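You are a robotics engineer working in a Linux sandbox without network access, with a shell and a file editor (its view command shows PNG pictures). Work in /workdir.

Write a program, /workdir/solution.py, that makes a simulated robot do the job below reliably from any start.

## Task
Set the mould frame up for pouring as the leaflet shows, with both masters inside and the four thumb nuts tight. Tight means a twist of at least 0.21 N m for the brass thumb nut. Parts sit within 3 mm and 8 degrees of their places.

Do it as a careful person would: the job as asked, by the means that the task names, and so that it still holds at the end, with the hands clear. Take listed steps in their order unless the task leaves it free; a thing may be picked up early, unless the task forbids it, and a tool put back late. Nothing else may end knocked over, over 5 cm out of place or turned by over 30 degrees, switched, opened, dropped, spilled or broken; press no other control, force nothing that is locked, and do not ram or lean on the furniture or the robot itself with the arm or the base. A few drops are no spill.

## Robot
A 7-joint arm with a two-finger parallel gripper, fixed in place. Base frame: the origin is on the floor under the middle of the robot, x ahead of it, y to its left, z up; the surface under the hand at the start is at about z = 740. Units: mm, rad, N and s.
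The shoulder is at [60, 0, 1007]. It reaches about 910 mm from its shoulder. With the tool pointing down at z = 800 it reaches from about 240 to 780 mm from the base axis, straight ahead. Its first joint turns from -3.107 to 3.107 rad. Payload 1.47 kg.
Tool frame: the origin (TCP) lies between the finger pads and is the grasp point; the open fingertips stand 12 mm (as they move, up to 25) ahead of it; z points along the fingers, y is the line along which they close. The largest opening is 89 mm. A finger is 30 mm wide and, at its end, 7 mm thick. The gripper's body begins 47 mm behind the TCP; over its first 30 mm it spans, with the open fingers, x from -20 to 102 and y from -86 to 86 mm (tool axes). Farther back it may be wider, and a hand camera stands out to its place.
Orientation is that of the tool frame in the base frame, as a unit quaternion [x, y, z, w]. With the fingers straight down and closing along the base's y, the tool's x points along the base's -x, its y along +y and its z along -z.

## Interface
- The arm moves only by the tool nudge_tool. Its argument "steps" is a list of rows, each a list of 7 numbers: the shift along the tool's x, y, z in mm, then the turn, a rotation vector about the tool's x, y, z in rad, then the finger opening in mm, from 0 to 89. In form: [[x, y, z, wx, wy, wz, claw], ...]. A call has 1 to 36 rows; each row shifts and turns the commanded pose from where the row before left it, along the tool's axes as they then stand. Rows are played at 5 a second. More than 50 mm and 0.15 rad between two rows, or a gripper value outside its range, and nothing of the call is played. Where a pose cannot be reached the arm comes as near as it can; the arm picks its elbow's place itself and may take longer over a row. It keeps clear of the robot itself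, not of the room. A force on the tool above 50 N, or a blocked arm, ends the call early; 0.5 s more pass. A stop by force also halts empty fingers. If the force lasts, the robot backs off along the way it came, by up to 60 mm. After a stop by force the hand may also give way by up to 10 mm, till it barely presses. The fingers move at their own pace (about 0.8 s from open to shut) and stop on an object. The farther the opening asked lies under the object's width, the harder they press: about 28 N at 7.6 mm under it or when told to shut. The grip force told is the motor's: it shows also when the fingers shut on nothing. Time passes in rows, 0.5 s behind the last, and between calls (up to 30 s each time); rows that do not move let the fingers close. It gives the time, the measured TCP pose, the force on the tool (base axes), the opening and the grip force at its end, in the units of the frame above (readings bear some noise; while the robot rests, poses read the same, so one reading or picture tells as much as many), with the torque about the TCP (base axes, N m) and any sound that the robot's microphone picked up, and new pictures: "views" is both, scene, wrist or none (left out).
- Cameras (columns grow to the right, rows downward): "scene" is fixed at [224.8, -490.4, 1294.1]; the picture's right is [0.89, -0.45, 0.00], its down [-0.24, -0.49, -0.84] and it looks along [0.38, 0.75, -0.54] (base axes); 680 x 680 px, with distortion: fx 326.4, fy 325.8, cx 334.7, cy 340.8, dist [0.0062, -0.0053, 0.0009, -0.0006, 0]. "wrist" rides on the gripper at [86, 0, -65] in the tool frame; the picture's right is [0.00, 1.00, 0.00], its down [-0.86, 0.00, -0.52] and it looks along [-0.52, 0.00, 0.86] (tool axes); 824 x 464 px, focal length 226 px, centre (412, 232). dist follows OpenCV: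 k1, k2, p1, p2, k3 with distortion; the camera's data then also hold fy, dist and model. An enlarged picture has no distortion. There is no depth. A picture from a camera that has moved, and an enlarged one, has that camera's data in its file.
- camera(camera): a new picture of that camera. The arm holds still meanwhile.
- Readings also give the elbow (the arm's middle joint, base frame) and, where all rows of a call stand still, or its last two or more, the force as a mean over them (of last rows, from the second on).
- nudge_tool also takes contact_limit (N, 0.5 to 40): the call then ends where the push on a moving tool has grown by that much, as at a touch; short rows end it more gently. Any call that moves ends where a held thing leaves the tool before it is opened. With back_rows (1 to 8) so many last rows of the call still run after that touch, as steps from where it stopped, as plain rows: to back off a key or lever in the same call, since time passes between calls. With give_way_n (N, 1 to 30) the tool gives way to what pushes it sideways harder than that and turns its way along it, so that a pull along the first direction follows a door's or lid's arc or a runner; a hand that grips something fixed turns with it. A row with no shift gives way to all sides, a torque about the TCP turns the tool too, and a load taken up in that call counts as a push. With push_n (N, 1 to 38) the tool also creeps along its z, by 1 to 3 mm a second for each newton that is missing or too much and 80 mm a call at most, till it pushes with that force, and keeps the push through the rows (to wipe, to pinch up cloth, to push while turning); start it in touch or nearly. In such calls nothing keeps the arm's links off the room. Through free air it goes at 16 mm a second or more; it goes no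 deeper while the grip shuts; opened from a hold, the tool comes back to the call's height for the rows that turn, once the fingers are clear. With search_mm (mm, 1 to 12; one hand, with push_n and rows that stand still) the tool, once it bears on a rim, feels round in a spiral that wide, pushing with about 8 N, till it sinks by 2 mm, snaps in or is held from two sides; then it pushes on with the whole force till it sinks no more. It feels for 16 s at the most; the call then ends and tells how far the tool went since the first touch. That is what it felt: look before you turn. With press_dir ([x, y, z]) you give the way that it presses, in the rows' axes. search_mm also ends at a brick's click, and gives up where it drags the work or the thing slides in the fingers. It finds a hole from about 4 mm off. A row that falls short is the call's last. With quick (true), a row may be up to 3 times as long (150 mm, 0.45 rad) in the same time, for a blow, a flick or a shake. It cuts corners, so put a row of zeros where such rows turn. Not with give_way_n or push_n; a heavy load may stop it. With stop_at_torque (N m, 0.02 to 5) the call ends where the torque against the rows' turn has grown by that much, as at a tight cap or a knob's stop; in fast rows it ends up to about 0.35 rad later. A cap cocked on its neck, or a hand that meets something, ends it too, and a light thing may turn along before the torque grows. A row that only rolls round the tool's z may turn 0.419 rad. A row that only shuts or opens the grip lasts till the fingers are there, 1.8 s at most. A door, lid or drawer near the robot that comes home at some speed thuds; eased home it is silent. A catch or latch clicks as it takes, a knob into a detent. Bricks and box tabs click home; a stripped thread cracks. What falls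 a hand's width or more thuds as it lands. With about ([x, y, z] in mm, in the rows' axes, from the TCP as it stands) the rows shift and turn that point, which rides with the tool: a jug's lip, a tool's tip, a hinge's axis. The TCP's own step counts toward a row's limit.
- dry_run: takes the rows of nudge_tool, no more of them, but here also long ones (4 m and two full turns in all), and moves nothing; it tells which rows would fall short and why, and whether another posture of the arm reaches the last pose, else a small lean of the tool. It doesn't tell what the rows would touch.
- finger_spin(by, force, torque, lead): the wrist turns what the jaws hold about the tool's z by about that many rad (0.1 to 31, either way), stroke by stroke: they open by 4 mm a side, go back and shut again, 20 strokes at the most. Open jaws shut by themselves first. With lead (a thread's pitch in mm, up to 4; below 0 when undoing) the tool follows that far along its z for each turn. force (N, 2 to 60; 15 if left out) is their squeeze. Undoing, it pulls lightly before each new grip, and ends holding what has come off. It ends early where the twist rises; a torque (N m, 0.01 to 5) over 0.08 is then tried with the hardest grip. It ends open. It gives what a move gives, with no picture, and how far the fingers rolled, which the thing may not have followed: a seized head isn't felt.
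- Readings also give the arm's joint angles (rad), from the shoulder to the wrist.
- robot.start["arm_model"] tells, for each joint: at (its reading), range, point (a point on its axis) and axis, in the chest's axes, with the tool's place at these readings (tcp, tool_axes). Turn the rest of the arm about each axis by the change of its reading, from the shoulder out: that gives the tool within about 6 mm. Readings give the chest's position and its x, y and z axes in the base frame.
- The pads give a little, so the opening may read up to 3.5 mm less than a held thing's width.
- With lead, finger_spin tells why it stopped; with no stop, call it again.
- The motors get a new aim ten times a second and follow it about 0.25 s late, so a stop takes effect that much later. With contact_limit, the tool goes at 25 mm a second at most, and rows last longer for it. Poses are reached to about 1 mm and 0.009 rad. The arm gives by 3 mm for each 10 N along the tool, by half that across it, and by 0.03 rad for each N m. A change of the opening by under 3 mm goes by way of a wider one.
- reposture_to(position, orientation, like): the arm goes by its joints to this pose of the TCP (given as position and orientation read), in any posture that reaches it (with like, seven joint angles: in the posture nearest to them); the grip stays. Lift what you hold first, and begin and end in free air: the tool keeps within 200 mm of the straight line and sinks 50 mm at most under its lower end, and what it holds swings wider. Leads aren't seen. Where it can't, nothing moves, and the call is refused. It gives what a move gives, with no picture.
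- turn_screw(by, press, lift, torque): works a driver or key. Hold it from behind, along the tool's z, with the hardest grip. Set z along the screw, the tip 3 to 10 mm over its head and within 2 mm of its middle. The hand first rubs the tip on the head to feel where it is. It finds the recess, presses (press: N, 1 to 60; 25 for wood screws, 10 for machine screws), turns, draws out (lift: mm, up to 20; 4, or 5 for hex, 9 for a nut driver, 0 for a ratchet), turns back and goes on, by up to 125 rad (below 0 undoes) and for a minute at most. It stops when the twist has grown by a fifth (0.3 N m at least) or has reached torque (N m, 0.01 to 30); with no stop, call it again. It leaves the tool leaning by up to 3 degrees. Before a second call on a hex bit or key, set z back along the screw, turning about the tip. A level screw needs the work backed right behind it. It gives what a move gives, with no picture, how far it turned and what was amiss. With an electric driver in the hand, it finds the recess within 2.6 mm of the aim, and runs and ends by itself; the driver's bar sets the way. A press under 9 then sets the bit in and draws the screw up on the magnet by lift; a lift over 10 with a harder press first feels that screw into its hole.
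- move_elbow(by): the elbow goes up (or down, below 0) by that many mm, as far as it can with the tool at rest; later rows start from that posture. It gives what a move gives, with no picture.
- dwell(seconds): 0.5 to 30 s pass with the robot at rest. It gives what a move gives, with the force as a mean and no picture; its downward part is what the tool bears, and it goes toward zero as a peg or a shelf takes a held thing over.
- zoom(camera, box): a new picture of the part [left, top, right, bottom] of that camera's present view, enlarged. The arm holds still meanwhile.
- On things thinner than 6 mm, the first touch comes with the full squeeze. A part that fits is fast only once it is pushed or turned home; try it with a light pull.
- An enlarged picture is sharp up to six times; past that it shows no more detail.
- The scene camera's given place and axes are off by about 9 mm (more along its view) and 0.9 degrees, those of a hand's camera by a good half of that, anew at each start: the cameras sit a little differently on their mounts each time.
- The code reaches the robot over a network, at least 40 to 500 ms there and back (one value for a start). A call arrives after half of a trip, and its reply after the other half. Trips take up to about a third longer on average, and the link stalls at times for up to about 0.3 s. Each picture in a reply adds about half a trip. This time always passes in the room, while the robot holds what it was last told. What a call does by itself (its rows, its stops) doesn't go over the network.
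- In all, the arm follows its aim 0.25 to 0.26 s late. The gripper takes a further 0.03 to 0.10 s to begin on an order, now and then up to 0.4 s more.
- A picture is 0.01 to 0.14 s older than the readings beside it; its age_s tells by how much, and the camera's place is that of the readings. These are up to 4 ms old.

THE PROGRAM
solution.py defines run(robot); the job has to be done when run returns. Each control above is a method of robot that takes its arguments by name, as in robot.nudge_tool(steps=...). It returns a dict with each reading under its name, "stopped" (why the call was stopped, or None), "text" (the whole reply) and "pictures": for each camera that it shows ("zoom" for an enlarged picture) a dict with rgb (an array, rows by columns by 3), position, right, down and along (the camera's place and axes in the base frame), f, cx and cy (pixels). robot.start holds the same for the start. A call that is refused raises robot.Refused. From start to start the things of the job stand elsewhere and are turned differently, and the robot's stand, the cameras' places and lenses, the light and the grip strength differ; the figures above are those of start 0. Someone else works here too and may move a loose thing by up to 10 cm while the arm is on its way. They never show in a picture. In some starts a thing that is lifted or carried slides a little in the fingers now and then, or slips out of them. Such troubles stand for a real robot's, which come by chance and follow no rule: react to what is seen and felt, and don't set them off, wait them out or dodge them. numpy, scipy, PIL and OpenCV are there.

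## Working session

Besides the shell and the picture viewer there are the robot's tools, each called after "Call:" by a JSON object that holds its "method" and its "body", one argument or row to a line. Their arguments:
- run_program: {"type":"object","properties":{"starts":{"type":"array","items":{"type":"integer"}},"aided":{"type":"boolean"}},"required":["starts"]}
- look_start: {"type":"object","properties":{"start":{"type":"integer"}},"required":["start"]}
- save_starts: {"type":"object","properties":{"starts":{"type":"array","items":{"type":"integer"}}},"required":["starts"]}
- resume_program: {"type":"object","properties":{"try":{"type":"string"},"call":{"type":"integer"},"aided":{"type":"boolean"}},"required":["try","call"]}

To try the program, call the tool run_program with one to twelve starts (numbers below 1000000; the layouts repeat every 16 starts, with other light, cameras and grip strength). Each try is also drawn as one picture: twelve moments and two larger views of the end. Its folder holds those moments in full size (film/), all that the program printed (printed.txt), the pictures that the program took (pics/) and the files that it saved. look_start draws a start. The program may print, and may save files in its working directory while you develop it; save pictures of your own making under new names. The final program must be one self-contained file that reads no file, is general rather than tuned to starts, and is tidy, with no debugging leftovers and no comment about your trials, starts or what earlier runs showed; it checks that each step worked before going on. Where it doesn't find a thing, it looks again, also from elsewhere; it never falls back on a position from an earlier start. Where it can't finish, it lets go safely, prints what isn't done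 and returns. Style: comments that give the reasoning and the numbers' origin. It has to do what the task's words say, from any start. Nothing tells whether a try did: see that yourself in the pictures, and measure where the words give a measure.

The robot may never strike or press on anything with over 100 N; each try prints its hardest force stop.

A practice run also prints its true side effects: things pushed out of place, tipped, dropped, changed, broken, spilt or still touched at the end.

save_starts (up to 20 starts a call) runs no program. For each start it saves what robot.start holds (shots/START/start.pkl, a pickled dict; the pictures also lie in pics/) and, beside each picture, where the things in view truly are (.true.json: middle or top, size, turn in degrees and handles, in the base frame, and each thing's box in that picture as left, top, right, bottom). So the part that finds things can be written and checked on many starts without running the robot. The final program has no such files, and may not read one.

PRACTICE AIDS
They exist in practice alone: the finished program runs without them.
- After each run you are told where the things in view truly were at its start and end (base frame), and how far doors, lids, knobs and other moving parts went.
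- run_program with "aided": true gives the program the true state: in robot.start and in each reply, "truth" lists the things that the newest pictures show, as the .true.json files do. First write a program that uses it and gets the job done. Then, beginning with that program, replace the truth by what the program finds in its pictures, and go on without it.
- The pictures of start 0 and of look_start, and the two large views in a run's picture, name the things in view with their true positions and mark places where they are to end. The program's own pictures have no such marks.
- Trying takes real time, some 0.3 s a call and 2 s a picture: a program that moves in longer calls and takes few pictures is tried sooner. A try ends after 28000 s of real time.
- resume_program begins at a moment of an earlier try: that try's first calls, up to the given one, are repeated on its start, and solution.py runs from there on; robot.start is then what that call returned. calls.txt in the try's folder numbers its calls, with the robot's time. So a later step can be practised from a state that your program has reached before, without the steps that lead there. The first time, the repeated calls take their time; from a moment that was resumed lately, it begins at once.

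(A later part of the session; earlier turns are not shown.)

```bash
cd /workdir && wc -l dev/src/*.py && cat dev/build.sh && ls runs | tail -20
```

```text
  146 dev/src/a_head.py
  205 dev/src/b_parts.py
  122 dev/src/c_arm.py
   98 dev/src/d_view.py
  172 dev/src/e_fit.py
  202 dev/src/f_find.py
  122 dev/src/g_plan.py
  264 dev/src/h_bench.py
  387 dev/src/i_work.py
 1718 total
#!/bin/bash
# usage: build.sh [final | extra files...]
cd /workdir
cat dev/src/*.py > dev/sol.py
if [ "$1" = final ]; then cp dev/sol.py solution.py; else cat dev/sol.py "$@" dev/rec.py > solution.py; fi
echo 'DBG = print' >> dev/sol.py
python3 -m py_compile solution.py && wc -l solution.py
017_start5
017_start6
017_start7
018_start10
018_start11
018_start8
018_start9
019_start12
019_start13
019_start14
019_start15
020_start12
021_start11
021_start12
021_start15
021_start9
022_start11
023_start12
024_start12
025_start12
```

```bash
cd /workdir && cat dev/src/a_head.py dev/src/b_parts.py dev/src/c_arm.py
```

```text
"""Sets the mould frame up for pouring, in the leaflet's order.

Keys, masters, corner posts, short walls, long walls, top plate, thumb nuts, funnel.

All finding is done with the wrist camera, whose mount is first calibrated on the mould's floor. Things are found
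roughly by colour in wide pictures, then to a few tenths of a millimetre by fitting their outline in enlarged ones.
Each part is looked at before the grasp, in the fingers and in its place. Units: mm, rad, N, s.
"""
import contextlib
import functools
import itertools

import cv2
import numpy as np
from scipy.optimize import least_squares
from scipy.spatial import ConvexHull, cKDTree
from scipy.spatial.transform import Rotation

X, Y, Z = np.eye(3)
DEG = np.pi / 180


class Trouble(Exception):
    """A step did not work out; the text says which and how."""


# ---------------------------------------------------------------------------------------------------------------------
# Geometry
# ---------------------------------------------------------------------------------------------------------------------

def norm(v):
    return np.linalg.norm(v, axis=-1)


def unit(v):
    return v / np.maximum(norm(v), 1e-9)[..., None]


def wrap(angle, period=2 * np.pi):
    return (angle + period / 2) % period - period / 2


def turn(vector):
    return cv2.Rodrigues(np.asarray(vector, float))[0]


def turn_vector(matrix):
    return Rotation.from_matrix(matrix).as_rotvec()


def level(angle):
    """The horizontal unit vector with this heading."""
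    return np.array([np.cos(angle), np.sin(angle), 0.0])


def heading(v):
    return np.arctan2(v[1], v[0])


class Pose:
    """A rigid frame: place p and axes R (as columns). Calling it takes points from that frame to its parent."""

    def __init__(self, p=(0, 0, 0), R=np.eye(3)):
        self.p, self.R = np.array(p, float), np.array(R, float)

    def __call__(self, points):
        return np.asarray(points, float) @ self.R.T + self.p

    def __matmul__(self, other):
        return Pose(self(other.p), self.R @ other.R)

    def inv(self):
        return Pose(-self.p @ self.R, self.R.T)

    def shifted(self, by):
        return Pose(self.p + by, self.R)

    def turned(self, vector, about):
        R = turn(vector)
        return Pose(R @ (self.p - about) + about, R @ self.R)

    @property
    def yaw(self):
        return heading(self.R[:, 0])

    @property
    def lean(self):
        """The angle between its z axis and straight up."""
        return np.arccos(np.clip(self.R[2, 2], -1, 1))


def upright(p, yaw=0.0):
    return Pose(p, turn(Z * yaw))


def tool_axes(yaw, tilt=0.0):
    """Fingers down with the camera toward the heading yaw, then swung by tilt toward the camera's side."""
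    return turn(Z * yaw) @ np.diag([1.0, -1.0, -1.0]) @ turn(Y * tilt)


def box(x, y, z):
    """The corners of a box; each extent is (from, to) or a half width."""
    return np.array(list(itertools.product(*[(-e, e) if np.isscalar(e) else e for e in (x, y, z)])), float)


def lathe(*profile, sides=32):
    """The corners of a convex solid of revolution with this (radius, height) profile."""
    ring = np.array([level(a) for a in np.arange(sides) * 2 * np.pi / sides])
    return np.concatenate([ring * r + Z * h for r, h in profile])


class Solid:
    """A shape made of convex pieces, each given by its corners."""

    def __init__(self, *pieces):
        self.pieces = pieces
        self.hulls = [ConvexHull(piece) for piece in pieces]
        self.planes = [np.unique(hull.equations.round(5), axis=0) for hull in self.hulls]
        self.corners = np.concatenate(pieces)
        self.middle = (self.corners.min(0) + self.corners.max(0)) / 2
        self.size = np.ptp(self.corners, axis=0)

    def hides(self, eye, points, margin=0.0):
        """Which points lie behind the solid, grown by margin, for this eye (all in the solid's frame)."""
        hidden = np.zeros(len(points), bool)
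        for planes in self.planes:
            outside = planes[:, :3] @ eye + planes[:, 3] - margin
            closing = (eye - points) @ planes[:, :3].T
            crossing = outside / np.where(abs(closing) < 1e-9, 1e-9, closing)
            enters = np.where(closing >= 0, crossing, 0).max(1)
            leaves = np.where(closing < 0, crossing, 1).min(1)
            hidden |= np.maximum(enters, 0) < np.minimum(leaves, 1)
        return hidden

    def skin(self, spacing):
        """Points that cover the surface, at most about this far apart."""
        points = []
        for piece, hull in zip(self.pieces, self.hulls):
            for a, b, c in piece[hull.simplices]:
                n = int(max(norm(b - a), norm(c - a), norm(c - b)) / spacing * 1.5) + 1
                i, j = np.nonzero(np.add.outer(np.arange(n + 1), np.arange(n + 1)) <= n)
                points.append(a + np.outer(i / n, b - a) + np.outer(j / n, c - a))
        points = np.concatenate([self.corners] + points)
        return points[np.unique(np.round(points / spacing * 1.3), axis=0, return_index=True)[1]]


# ---------------------------------------------------------------------------------------------------------------------
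# The hand and the things of the job
# ---------------------------------------------------------------------------------------------------------------------

def gripper_boxes(opening):
    """The hand as boxes (frame, half sizes) in the tool frame, measured in pictures of it from two sides."""
    tip, half = tip_reach(opening), opening / 2

    def block(x, y, z):
        corners = box(x, y, z)
        return Pose(corners.mean(0)), np.ptp(corners, axis=0) / 2

    def link(a, b, wide):
        a, b = np.array([0, *a]), np.array([0, *b])
        return Pose((a + b) / 2, turn(X * np.arctan2(*(b - a)[:0:-1]))), np.array([wide, norm(b - a) / 2 + 5, 6])

    boxes = [block(22, 52, (-70, -47)), block(38, 52, (-190, -70)),  # body
             block((-57, -30), 25, (-120, -78)),  # connector
             block((66, 110), 16, (-102, -55)), block((30, 80), 6, (-125, -80)),  # camera and its bracket
             block(48, 48, (-300, -190))]  # wrist
    knuckle = np.array([52 + 0.3 * opening, -38 - 0.3 * opening])
    for side in (1, -1):
        inner, outer = (side * (half + 11), tip - 46), (side * (half + 26), tip - 61)
        boxes += [block(15.5, (side * half, side * (half + 7)), (tip - 39, tip)),  # pad
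                  block(8, (side * (half + 7), side * (half + 13.5)), (tip - 46, tip - 8)),  # its backing
                  link(inner, (side * 20, -76), 14), link(inner, outer, 9), link(outer, knuckle * (side, 1), 9)]
    return boxes


@functools.cache
def gripper_solid(opening):
    """What the hand's own camera can see of the hand."""
    boxes = gripper_boxes(opening)
    return Solid(*[frame(box(*half)) for frame, half in boxes[:1] + boxes[6:]])


def rim(height, depth, outlines=(), holes=(), spacing=3.0):
    """Points along the edges of a level face, the way out of the face at each, and how deep its side walls go.

    An outline is a list of corners with the face on its left; a hole is (x, y, radius).
    """
    points, outward = [], []
    for corners in outlines:
        corners = np.array([(*corner, height) for corner in corners], float)
        for a, b in zip(corners, np.roll(corners, -1, 0)):
            n = max(2, int(norm(b - a) / spacing))
            points += [a + (b - a) * (i + 1) / (n + 1) for i in range(n)]
            outward += [np.cross(unit(b - a), Z)] * n
    for x, y, radius in holes:
        n = max(16, int(2 * np.pi * radius / spacing))
        for angle in np.arange(n) * 2 * np.pi / n:
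            points.append((x, y, height) + radius * level(angle))
            outward.append(-level(angle))
    return np.array(points), np.array(outward), depth


def mirrored(*corners):
    """The whole outline of a shape with two mirror lines, from its corners in the first quadrant."""
    half = list(corners) + [(-x, y) for x, y in corners[::-1]]
    return half + [(-x, -y) for x, y in half]


def chroma(colours):
    """Red and blue against green, as logarithms: these don't change with the brightness."""
    logs = np.log(colours + 6.0)
    return logs[..., 0] - logs[..., 1], logs[..., 2] - logs[..., 1]


def ramp(value, zero, one):
    return np.clip((value - zero) / (one - zero), 0, 1)


def tinted(*tints, strictness=1.0):
    """A function that tells how much colours lean from grey toward one of these (red, blue) chromas, from 0 to 1."""
    def likeness(colours):
        red, blue = chroma(colours)
        leans = [(red * r + blue * b - strictness * abs(red * b - blue * r)) / (r * r + b * b) for r, b in tints]
        return ramp(np.max(leans, axis=0), 0.25, 0.55)
    return likeness


def black(colours):
    red, blue = chroma(colours)
    return ramp(colours.max(-1), 115, 75) * ramp(np.hypot(red + 0.03, blue - 0.1), 0.35, 0.2)


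def acrylic(colours):
    """The clear walls take about a seventh of the red out of what lies behind them."""
    red, blue = chroma(colours)
    return ramp(red + 0.3 * blue, -0.04, -0.085) * ramp(red, -0.42, -0.3) * ramp(abs(blue - 0.1), 0.16, 0.12)


class Kind:
    """A sort of thing. Its frame has the origin under its middle and z up, as it stands in the mould."""

    count = 1
    period = 0.0  # it looks the same when turned by this; 0 if it is round
    rim = None  # the edges to fit, if not the silhouette
    samples = 140  # points on its silhouette
    distinct = 0.8  # how much it speaks against an edge that the far side has the thing's colour too
    good = 0.5  # the least quality of a fit that counts as seeing it
    marks = ()  # heights at which it shows its colour to the survey
    width = 0.0  # where the fingers take it
    tips = 0.0  # how high on it the fingertips stand in a straight grip
    waist = 0.0  # the height at which a slanting grip takes it
    across = 0.0  # the heading of the pads on it
    straddle = 2.0  # the opening at which the fingertips rest on its top
    rests = ()  # the tilts, other than upright, at which it can lie on the table

    def __init__(self, name, solid, likeness, **more):
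        self.name, self.solid, self.likeness, self.mark_likeness = name, solid, likeness, likeness
        self.radius, self.height = norm(solid.corners[:, :2]).max(), solid.corners[:, 2].max()
        self.__dict__.update(more)

    def skin(self):
        return self.solid.skin(np.clip(self.radius / 20, 3, 10))

    @property
    def girth(self):
        """About how high it is when it has fallen over."""
        return min(self.width, self.height)

    def resting(self, spot, R):
        """Its pose when it lies with these axes on level ground, with its coloured part over this spot."""
        return Pose(spot - R[:, 2] * (1, 1, 0) * np.mean(self.marks) - Z * (self.solid.corners @ R[2]).min(), R)


# Sizes and colours were measured in calibrated, enlarged pictures of the parts; white paper has a brightness of 200.
TABLE = 740.0
SEAT, FLOOR_TOP, PLATE_SEAT, PLATE_TOP, ROD_TOP = 16.5, 24.0, 76.5, 84.5, 97.0  # heights in the mould frame
RODS = [(x, y) for x in (-65, 65) for y in (-50, 50)]
KEY_HOLES = [(x, y) for x in (-40, 40) for y in (-30, 30)]
FLOOR_HOLES = [(x, y, 5.5) for x, y in KEY_HOLES] + [(-22, 0, 12.5), (24, 0, 9.5)]
RACK_SLOTS, RACK_FLOOR = (np.arange(4) - 1.5) * 36.7, 8.0
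LEAFLET_SLOPE = 60 * DEG
ROOM_WALL = 190.0  # behind the leaflet's foot, less 10 mm in case the stand is askew

FLOOR = Kind("mould floor", Solid(box(61.9, 46.9, (SEAT, FLOOR_TOP))), None,
             rim=rim(FLOOR_TOP, 8, [mirrored((61.9, 38.4), (53.4, 38.4), (53.4, 46.9))], FLOOR_HOLES))
BASE = Kind("mould frame base", Solid(box(85, 70, (0, SEAT)), *FLOOR.solid.pieces,
                                      *[lathe((3, SEAT), (3, ROD_TOP), sides=8) + (*rod, 0) for rod in RODS]), None)
LEAFLET_BOARD = Kind("leaflet", Solid(box((7, 307), 210, (-3, 0))), None,
                     rim=rim(0, 0, [[(7, -210), (307, -210), (307, 210), (7, 210)]], spacing=10))
LEAFLET = Kind("leaflet", Solid(np.r_[box((-4, 170), 214, 0), box((152, 170), 214, (270, 270))]), None)

WOOD = tinted((0.23, -0.33))
RACK = Kind("rack", Solid(box(44.5, 70.5, (0, 20))), acrylic, marks=(22, 40, 62))
CRADLE = Kind("cradle", Solid(box((-49, -37), 70, (0, 14)), box((37, 49), 70, (0, 14))), WOOD)
BLOCK = Kind("wooden block", Solid(box(20, 20, (0, 30))), WOOD, period=np.pi / 2, marks=(10, 25), good=0.4)

KEY = Kind("blue key", Solid(lathe((4.5, 0), (5, 0.6), (5, 8)), lathe((6.9, 8), (6.9, 18.9), (5.7, 20.6), (3, 22))),
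           tinted((-0.41, 0.46)), count=4, marks=(10, 17), width=14, tips=10.2, waist=14, rests=(90 * DEG,))
TOADSTOOL = Kind("toadstool master", Solid(lathe((11.8, 0), (11.8, 8), (12.7, 14), (10, 28)),
                                           lathe((16.2, 28.3), (16.2, 31.3), (12.5, 38), (7.1, 42), (2, 44.5))),
                 tinted((0.7, -0.07), (0.1, -0.25)), mark_likeness=tinted((0.7, -0.07)), marks=(32, 38),
                 width=33, tips=23.5, waist=30, good=0.25, rests=(81 * DEG,))
ACORN = Kind("acorn master", Solid(lathe((8.8, 0), (8.8, 10)), lathe((11.8, 10), (14, 15), (13.8, 20)),
                                   lathe((12.6, 20), (12.6, 31), (10.3, 36), (6, 40), (1, 44))),
             tinted((0.3, -0.52), (0.35, -0.2)), marks=(25, 35), width=25.2, tips=23.5, waist=28, rests=(96 * DEG,))
POST = Kind("corner post", Solid(box(5.4, 5.4, (0, 60)), *[box(3.9, 3.9, (0, 60)) + (x, y, 0)
                                                           for x in (-7.05, 7.05) for y in (-7.05, 7.05)]),
            black, count=4, period=np.pi / 2, marks=(10, 30, 52), width=22, tips=33, waist=48, good=0.35,
            straddle=12, rests=(90 * DEG,), distinct=0.4)  # shadows are black too
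SHORT_WALL, LONG_WALL = [Kind(name, Solid(box(half, 2.5, (0, 59))), acrylic, count=2, period=np.pi, samples=400,
                              width=5, tips=37, waist=48, good=0.35)
                         for name, half in (("short wall", 44), ("long wall", 59))]
PLATE = Kind("top plate", Solid(box(12, 37, (0, 8)), *[box(13, 37, (0, 8)) + X * x for x in (-65, 65)],
                                *[box(78, 13, (0, 8)) + Y * y for y in (-50, 50)]),
             tinted((-1.0, 0.1)), period=np.pi, width=24, tips=-4, waist=4, across=np.pi / 2,
             marks=(20,),
             rim=rim(8, 8, [mirrored((78, 63))] + [np.array(mirrored((20, 37))[::-1]) + (x, 0) for x in (-32, 32)],
                     [(*rod, 4.1) for rod in RODS] + [(0, 0, 5.7)]))
NUT = Kind("thumb nut", Solid(lathe((7, 0), (7, 4.3)), lathe((13.7, 4.3), (13.7, 13.4))),
           tinted((0.21, -0.92), strictness=1.5), count=4, marks=(7, 12), width=27.5, tips=3.5, waist=8.5, good=0.4,
           rests=(90 * DEG, 180 * DEG),
           rim=rim(13.4, 9, [[13.7 * level(a)[:2] for a in np.arange(24) * 15 * DEG]], [(0, 0, 3.5)]))
ROD_TIP = Kind("rod", Solid(lathe((3, 0), (3, 11.5), (2.2, 12.5), sides=16)), lambda colours: 1 - PLATE.likeness(colours))
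FUNNEL = Kind("funnel", Solid(lathe((5, 0), (5, 19)), lathe((8.3, 19), (8.3, 23)),
                              lathe((8.3, 23), (20, 39.6), (20, 49.7))),
              tinted((0.75, -1.05), (0.42, -0.4)), mark_likeness=tinted((0.75, -1.05)), marks=(35, 45),
              width=39.5, tips=36, waist=44.5, good=0.35, straddle=28, rests=(69 * DEG, 180 * DEG))


class Thing:
    """Something on the table or in the mould, where it was last seen."""

    def __init__(self, kind, pose):
        self.kind, self.pose, self.found_at = kind, pose, pose

    @property
    def middle(self):
        return self.pose(self.kind.solid.middle)

    @property
    def surroundings(self):
        """The corners of a box round it with 6 mm to spare, to aim an enlarged picture at."""
        return self.pose(self.kind.solid.middle + box(*(self.kind.solid.size / 2 + 6)))

    def covers(self, spot):
        """Whether it stands over or under this spot."""
        back = self.pose.inv()
        return Solid(self.kind.solid.corners).hides(back(spot + 500 * Z), back(spot[None] - 200 * Z))[0]


# ---------------------------------------------------------------------------------------------------------------------
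# The arm
# ---------------------------------------------------------------------------------------------------------------------

SHOULDER = np.array([60.0, 0.0, 1007.0])
WIDE_OPEN = 89.0
ROLL_LIMIT = 2.9  # the last joint ends at 3.05 rad either way


def tip_reach(opening):
    """How far the fingertips stand ahead of the TCP: 12 mm when wide open, and they swing on 55 mm links."""
    return np.sqrt(55.0 ** 2 - (opening / 2 - 9.0) ** 2) - 30.0


def bearing(p):
    return heading(p - SHOULDER)


def wrist_point(tool):
    """Where the forearm ends: by the arm model 247 mm behind the TCP and 76 mm off the tool's axis, robot side."""
    behind = tool.p - 247 * tool.R[:, 2]
    out = level(bearing(behind))
    return behind - 76 * unit(out - tool.R[:, 2] * (out @ tool.R[:, 2]))


def roll_and_swing(tool):
    """The tool's orientation as the wrist's roll (0: camera away from the robot) and a swing from straight down."""
    axis = np.cross(-Z, tool.R[:, 2])
    swing = unit(axis) * np.arctan2(norm(axis), -tool.R[2, 2])
    return wrap(heading(turn(-swing) @ tool.R[:, 0]) - bearing(tool.p)), swing


def in_reach(tool):
    """Upper arm and forearm together are 649 mm long by the arm model; under 180 mm the elbow folds up."""
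    wrist = wrist_point(tool) - SHOULDER
    return 165 < norm(wrist) < 643 and norm(wrist[:2]) > 110 and abs(roll_and_swing(tool)[0]) < ROLL_LIMIT


def way_between(a, b, step=45.0):
    """Poses from a to b on a straight line, one for each row, with the wrist rolling the way that its joint allows."""
    (roll_a, swing_a), (roll_b, swing_b) = roll_and_swing(a), roll_and_swing(b)
    for n in itertools.count(max(1, int(np.ceil(norm(b.p - a.p) / step)), int(abs(roll_b - roll_a) / 0.2))):
        way = [a]
        for s in np.arange(1, n + 1) / n:
            p = a.p + s * (b.p - a.p)
            yaw = bearing(p) + roll_a + s * (roll_b - roll_a)
            way.append(Pose(p, turn(swing_a + s * (swing_b - swing_a)) @ tool_axes(yaw)))
        if all(np.trace(c.R.T @ d.R) > 1 + 2 * np.cos(0.145) for c, d in zip(way, way[1:])):
            return way[1:]


class Arm:
    """Moves the tool by its measured pose and keeps the latest readings."""

    def __init__(self, robot):
        self.robot = robot
        self.claw = WIDE_OPEN
        self.note(robot.start)

    def note(self, reply):
        self.reply = reply
        self.tool = Pose(reply["position"], Rotation.from_quat(reply["orientation"]).as_matrix())
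        self.force = np.array(reply.get("mean force", reply["force"]), float)
        self.width = reply["grip_width"]
        return reply["stopped"]

    def call(self, control, **arguments):
        """Works one of the robot's controls; returns why it was stopped, or None."""
        try:
            return self.note(getattr(self.robot, control)(**arguments))
        except self.robot.Refused as refusal:
            raise Trouble(f"the robot refused a call: {refusal}") from refusal

    def play(self, way, **options):
        """Runs the tool through these poses, a row for each; returns why it was stopped, or None."""
        rows = []
        for a, b in zip([self.tool] + way, way):
            step = a.inv() @ b
            rows.append([round(float(v), 5) for v in (*step.p, *turn_vector(step.R), self.claw)])
        for first in range(0, len(rows), 36):
            if self.call("nudge_tool", steps=rows[first:first + 36], **options):
                return self.reply["stopped"]
            if "push_n" not in options and norm(self.tool.p - way[:first + 36][-1].p) > 9:
                raise Trouble("the arm fell short of a pose")
        return None

    def move(self, goal, step=45.0, **options):
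        return self.play(way_between(self.tool, goal, step), **options)

    def rest(self):
        self.call("dwell", seconds=0.5)

    def grip(self, opening):
        self.claw = float(np.clip(opening, 0, WIDE_OPEN))
        self.play([self.tool])

    def settle(self, goal, across=0.3, along=0.8, angle=0.004, tries=8, point=(0, 0, 0)):
        """Corrects the pose until this point of the tool is where the goal puts it.

        A move ends some 0.4 mm off at random, and the joints stick on corrections under 1 mm till these add up, so it
        takes a few tries to land within a fit's play.
        """
        for _ in range(tries):
            miss = goal(point) - self.tool(point)
            twist = norm(turn_vector(goal.R @ self.tool.R.T))
            if norm(miss[:2]) < across and abs(miss[2]) < along and twist < angle:
                break
            self.move(goal if twist > angle / 2 else self.tool.shifted(miss))

    def lift_elbow(self):
        """The elbow drifts sideways over many moves, which uses up the wrist's roll; this brings it back up."""
        elbow = np.array(self.reply["elbow"]) - SHOULDER
        if abs(elbow @ level(bearing(wrist_point(self.tool)) + np.pi / 2)) > 75:
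            self.call("move_elbow", by=150)

    def unwind(self, low, high):
        """Rolls the tool till the last joint is between these angles."""
        last = self.reply["joint angles"][6]
        roll = np.clip(last, low, high) - last
        self.play([self.tool @ Pose(R=turn(Z * a)) for a in np.linspace(0, roll, int(np.ceil(abs(roll) / 0.14)) + 1)[1:]])
```

```bash
cd /workdir && cat dev/src/d_view.py dev/src/e_fit.py
```

```text
# ---------------------------------------------------------------------------------------------------------------------
# The wrist camera
# ---------------------------------------------------------------------------------------------------------------------

# The camera in the tool frame as the robot's data give it. Its true seat is found anew at each start.
NOMINAL_MOUNT = Pose([86.26, 0, -64.6], turn(-Y * np.arctan2(0.5169, 0.856)) @ turn(Z * np.pi / 2))


class View:
    """One wrist picture, with the tool's pose and the fingers' opening at that moment."""

    def __init__(self, eye, picture, tool, opening):
        self.eye, self.tool, self.opening = eye, tool, opening
        self.rgb = picture["rgb"]
        self.f = picture["f"]
        self.centre = np.array([picture["cx"], picture["cy"]]) - 0.5  # cx and cy count from the first pixel's corner
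        self.size = np.array(self.rgb.shape[1::-1])
        axes = np.column_stack([picture["right"], picture["down"], picture["along"]])
        self.told = Pose(picture["position"], Rotation.from_matrix(axes).as_matrix()) @ NOMINAL_MOUNT.inv()
        self.axes = turn(turn_vector(tool.R @ self.told.R.T) / 2) @ self.told.R

    @property
    def hand(self):
        """The tool's pose as the mean of the arm's reading and the camera's data, whose noises are independent."""
        return Pose((self.told.p - self.eye.offset + self.tool.p) / 2, self.axes)

    @property
    def camera(self):
        return self.hand @ self.eye.mount

    def project(self, points, camera=None):
        seen = (camera or self.camera).inv()(points)
        return seen[..., :2] / np.maximum(seen[..., 2:], 1.0) * self.f + self.centre

    def rays(self, pixels):
        flat = (np.asarray(pixels, float) - self.centre) / self.f
        return unit(np.concatenate([flat, np.ones_like(flat[..., :1])], -1) @ self.camera.R.T)

    def shows(self, points, border=3):
        """Which points are in the picture and not behind the gripper."""
        pixels = self.project(points)
        shown = ((pixels > border) & (pixels < self.size - 1 - border)).all(-1)
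        in_tool = self.hand.inv()(points[shown])
        shown[shown] = ~gripper_solid(round(self.opening)).hides(self.eye.mount.p, in_tool, 0.6)
        return shown

    @property
    def open_part(self):
        """A mask of the pixels that the gripper leaves free."""
        mask = np.ones(self.rgb.shape[:2], np.uint8)
        for piece in gripper_solid(round(self.opening)).pieces:
            cv2.fillConvexPoly(mask, cv2.convexHull(self.project(piece, self.eye.mount).astype(np.int32)), 0)
        return cv2.erode(mask, np.ones((5, 5)))

    def colours(self, pixels, blur=0.7):
        """The picture's colours at these pixels (an array of rows by columns by 2), freed of the colour cast."""
        image = cv2.GaussianBlur(self.rgb.astype(np.float32), (0, 0), blur)
        pixels = pixels.astype(np.float32)
        sampled = cv2.remap(image, pixels[..., 0], pixels[..., 1], cv2.INTER_LINEAR, borderMode=cv2.BORDER_REPLICATE)
        return sampled * self.eye.gains.astype(np.float32)


class Eye:
    """Takes wrist pictures and holds what is learnt about the camera."""

    def __init__(self, arm):
        self.arm = arm
        self.mount = NOMINAL_MOUNT
        self.gains = np.ones(3)
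        self.offset = np.zeros(3)  # the camera's data and the arm's readings differ by a constant of about 1 mm
        self.offsets = []
        self.wide = self.view(arm.robot.start["pictures"]["wrist"])

    def view(self, picture):
        view = View(self, picture, self.arm.tool, self.arm.width)
        self.offsets.append(view.told.p - view.tool.p)
        self.offset = np.median(self.offsets, axis=0)
        return view

    def look(self, at=None):
        """A wide picture, or the largest enlargement that holds all the points given."""
        self.arm.rest()
        if at is None:
            return self.view(self.arm.robot.camera(camera="wrist")["pictures"]["wrist"])
        size = self.wide.size
        pixels = np.clip(self.wide.project(at, self.arm.tool @ self.mount), 0, size)
        low, high = pixels.min(0), pixels.max(0)
        span = size * np.clip(((high - low) / size).max(), 1 / 6, 0.95)  # past six times there is no more detail
        corner = np.clip((low + high - span) / 2, 0, size - span)
        reply = self.arm.robot.zoom(camera="wrist", box=[float(v) for v in (*corner, *(corner + span))])
        return self.view(reply["pictures"]["zoom"])

    def aimed(self, target, yaw, tilt, distance, off_axis=0.0):
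        """The tool's pose from which the target is this far away and off_axis (rad) above the picture's middle."""
        R = tool_axes(yaw, tilt)
        return Pose(target - R @ self.mount(distance * np.array([0, -np.sin(off_axis), np.cos(off_axis)])), R)


# ---------------------------------------------------------------------------------------------------------------------
# Fitting a thing's outline to pictures
# ---------------------------------------------------------------------------------------------------------------------

def silhouette(solid, view, pose, count=140):
    """Points on the solid's outline in this view (in the solid's frame) and the outward normals in the picture."""
    flat = [view.project(pose(piece)) for piece in solid.pieces]
    loops = [cv2.convexHull(pixels.astype(np.float32), returnPoints=False)[:, 0] for pixels in flat]
    sides = [np.roll(pixels[loop], -1, 0) - pixels[loop] for pixels, loop in zip(flat, loops)]
    outward = [unit(side[:, ::-1] * (1, -1)) for side in sides]
    spacing = max(2.0, 2 * np.ptp(np.concatenate(flat), axis=0).sum() / count)
    points, normals = [], []
    for i, (piece, loop) in enumerate(zip(solid.pieces, loops)):
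        run_up = np.r_[0, np.cumsum(norm(sides[i]))]
        place = np.interp(np.arange(spacing / 2, run_up[-1], spacing), run_up, np.arange(len(run_up)))
        k, share = place.astype(int), place[:, None] % 1
        found = piece[loop[k]] * (1 - share) + piece[np.roll(loop, -1)[k]] * share
        beside = view.project(pose(found)) + 1.5 * outward[i][k]
        free = np.ones(len(k), bool)
        for j in range(len(loops)):
            if j != i:
                free &= ((beside[:, None] - flat[j][loops[j]]) * outward[j]).sum(2).max(1) > 0
        points.append(found[free])
        normals.append(outward[i][k][free])
    return np.concatenate(points), np.concatenate(normals)


def face_edges(rim, view, pose):
    """The edges of a top face: points, outward normals in the picture, and whether a side wall shows beyond each."""
    points, outward, depth = rim
    pixels = view.project(pose(points))
    normals = unit(view.project(pose(points + 0.1 * np.cross(Z, outward))) - pixels)[:, ::-1] * (1, -1)
    normals *= np.sign(((view.project(pose(points + 0.1 * outward)) - pixels) * normals).sum(1))[:, None]
    wall = ((view.project(pose(points - Z * depth)) - pixels) * normals).sum(1)
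    clear = (wall < 0.5) | (wall > 3)  # a thinner strip of wall would blur two edges into one
    return points[clear], normals[clear], wall[clear] > 3


class Trace:
    """How much the picture looks like the thing's edge, along lines across each point of its expected outline."""

    def __init__(self, kind, view, pose, reach, hiders=()):
        if kind.rim is not None:
            points, normals, walled = face_edges(kind.rim, view, pose)
        else:
            points, normals = silhouette(kind.solid, view, pose, kind.samples)
            walled = np.zeros(len(points), bool)
        self.view, self.expected = view, len(points)
        camera = view.camera
        shown = view.shows(pose(points))
        for solid, place in hiders:
            back = place.inv()
            shown[shown] = ~solid.hides(back(camera.p), (back @ pose)(points[shown]), 0.3)
        self.points, self.normals, walled = points[shown], normals[shown], walled[shown]
        self.pixels = view.project(pose(self.points))
        self.scale = view.f / max(camera.inv()(pose(kind.solid.middle))[2], 40.0)  # pixels for each mm
        self.half = int(2 * np.clip(reach * self.scale, 4, 200))  # the lines are sampled at half pixels
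        self.strength = np.zeros((0, 2 * self.half + 1))
        if len(self.points):
            steps = np.arange(-self.half - 6, self.half + 7) / 2
            colours = view.colours(self.pixels[:, None] + self.normals[:, None] * steps[:, None])
            inner, outer = colours[:, 4:-8], colours[:, 8:-4]
            change = np.where(walled[:, None], (inner - outer).mean(2), norm(inner - outer) / 1.5)
            change = np.maximum(change, 0) / ((inner + outer).mean(2) / 2 + 20)
            self.change, self.strength = change, change / (change + 0.06)
            if kind.likeness:
                like = kind.likeness(colours)
                self.strength *= like[:, :-12] * np.where(walled[:, None], 1, 1 - kind.distinct * like[:, 12:])

    def offsets(self, pose, camera=None):
        return ((self.view.project(pose(self.points), camera) - self.pixels) * self.normals).sum(1)

    def snap(self, pose, window):
        """Picks, on each line, the best edge within window mm of where this pose puts it."""
        steps = np.arange(-self.half, self.half + 1) / 2
        self.edge, self.weight = np.zeros(len(self.points)), np.zeros(len(self.points))
        if len(self.points):
            away = (steps - self.offsets(pose)[:, None]) / max(window * self.scale, 2.0)
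            c = self.change
            peaks = (c[:, 1:-1] >= c[:, :-2]) & (c[:, 1:-1] > c[:, 2:])
            score = (self.strength * np.sqrt(c) * np.maximum(1 - away ** 2 / 2, 0))[:, 1:-1] * peaks
            row, k = np.arange(len(c)), score.argmax(1) + 1
            before, at, after = c[row, k - 1], c[row, k], c[row, k + 1]
            self.edge = steps[k] + 0.25 * (after - before) / np.maximum(2 * at - before - after, 1e-6)
            self.weight = np.clip((self.strength[row, k] - 0.25) / 0.3, 0, 1) * (score.max(1) > 0)

    def misses(self, pose, camera=None):
        """How far the picked edges are from the pose's outline, in units of what a good fit leaves."""
        return (self.offsets(pose, camera) - self.edge) / np.hypot(0.6, 0.12 * self.scale)


def search_lines(traces, slopes):
    """The change of pose, in units of its spread, that puts most of the outline on edges: a shrinking random search."""
    generator = np.random.default_rng(0)
    free = slopes[0].shape[1]
    tries = np.r_[np.zeros((1, free)), generator.uniform(-2.2, 2.2, (1499, free))]
    for size in (0.5, 0.25, 0.12, 0.06, 0.03):
        score = -0.004 * (tries ** 2).sum(1) * sum(len(slope) for slope in slopes)
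        for trace, slope in zip(traces, slopes):
            if len(slope):
                width = 2 * int(np.median(norm(slope)) * size * 0.7) + 3
                soft = cv2.blur(cv2.dilate(trace.strength.astype(np.float32), np.ones((1, width))), (width, 1))
                k = np.clip((tries @ slope.T * 2 + trace.half + 0.5).astype(int), 0, 2 * trace.half)
                score += soft[np.arange(len(slope)), k].sum(1)
        best = tries[np.argsort(-score)[:20]]
        tries = np.r_[best, np.repeat(best, 30, 0) + generator.normal(0, size / 2, (600, free))]
    return best[0]


class Fit:
    """A thing's pose from its outline in one or more views.

    spread is how far the guess may be off along and about the given axes (0: not at all), turning about pivot.
    quality is the share of the visible outline that lies on edges, seen the share of the outline that is visible.
    """

    def __init__(self, kind, views, guess, spread, axes=np.eye(3), pivot=None, hiders=(), shifts=None):
        spread = np.array(spread, float)
        basis = np.diag(spread)[spread > 0]
        pivot = guess(kind.solid.middle) if pivot is None else pivot

        def posed(change):
            move = change @ basis
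            return guess.turned(axes @ move[3:], pivot).shifted((axes if shifts is None else shifts) @ move[:3])

        change, steps = np.zeros(len(basis)), 0.01 * np.eye(len(basis))
        reach = 2.5 * (spread[:3].max() + spread[3:].max() * norm(guess(kind.solid.corners) - pivot).max())
        traces = [Trace(kind, view, guess, reach, hiders) for view in views]
        if len(basis):
            change = search_lines(traces, [np.array([t.offsets(posed(s)) * 100 for s in steps]).T for t in traces])
        for window in (0.5 + 0.05 * reach, 0.5, 0.35):
            traces = [Trace(kind, view, posed(change), 1.5 * window, hiders) for view in views]
            for trace in traces:
                trace.snap(posed(change), window)
            weight = np.concatenate([trace.weight for trace in traces])
            misses = np.array([np.concatenate([trace.misses(posed(change + s)) for trace in traces])
                               for s in [0, *steps]])
            slope, step = (misses[1:] - misses[0]).T * 100, np.zeros(len(basis))
            for _ in range(8):
                # Neighbouring points share their errors, so that five of them count as one.
                trust = 0.2 * weight / (1 + (misses[0] + slope @ step) ** 2)
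                step = -np.linalg.solve(slope.T * trust @ slope + np.eye(len(basis)), slope.T * trust @ misses[0] + change)
            change = change + step
        self.kind, self.pose, self.traces, self.camera = kind, posed(change), traces, views[0].camera
        self.seen = len(weight) / max(sum(trace.expected for trace in traces), 1)
        self.quality = float(((abs(misses[0] + slope @ step) < 2) & (weight > 0.3)).sum() / max(len(weight), 12))


def top_view(view, centre, half, step=1.0):
    """The picture laid on the level plane through centre, as rows of y and columns of x, and where it shows it."""
    ticks = np.arange(-half, half + step / 2, step)
    points = centre + ticks[None, :, None] * X + ticks[:, None, None] * Y
    pixels = view.project(points)
    shown = cv2.remap(view.open_part, *pixels.astype(np.float32).transpose(2, 0, 1), cv2.INTER_NEAREST) > 0
    shrink = step * view.f / norm(view.camera.p - centre)
    return view.colours(pixels, max(0.5, 0.4 * shrink)), shown


def best_match(image, step, pattern, half, yaws):
    """Where and how turned the pattern (a function of points) best matches a top view: score, shift and yaw."""
    ticks = np.arange(-int(half / step), int(half / step) + 1) * step
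    points = ticks[None, :, None] * X + ticks[:, None, None] * Y
    found = []
    for yaw in yaws:
        scores = cv2.matchTemplate(image.astype(np.float32), pattern(points @ turn(Z * yaw)).astype(np.float32),
                                   cv2.TM_CCOEFF_NORMED)
        row, column = np.unravel_index(scores.argmax(), scores.shape)
        middle = (len(scores) - 1) / 2
        found.append((scores.max(), np.array([column - middle, row - middle, 0]) * step, yaw))
    return max(found, key=lambda match: match[0])
```

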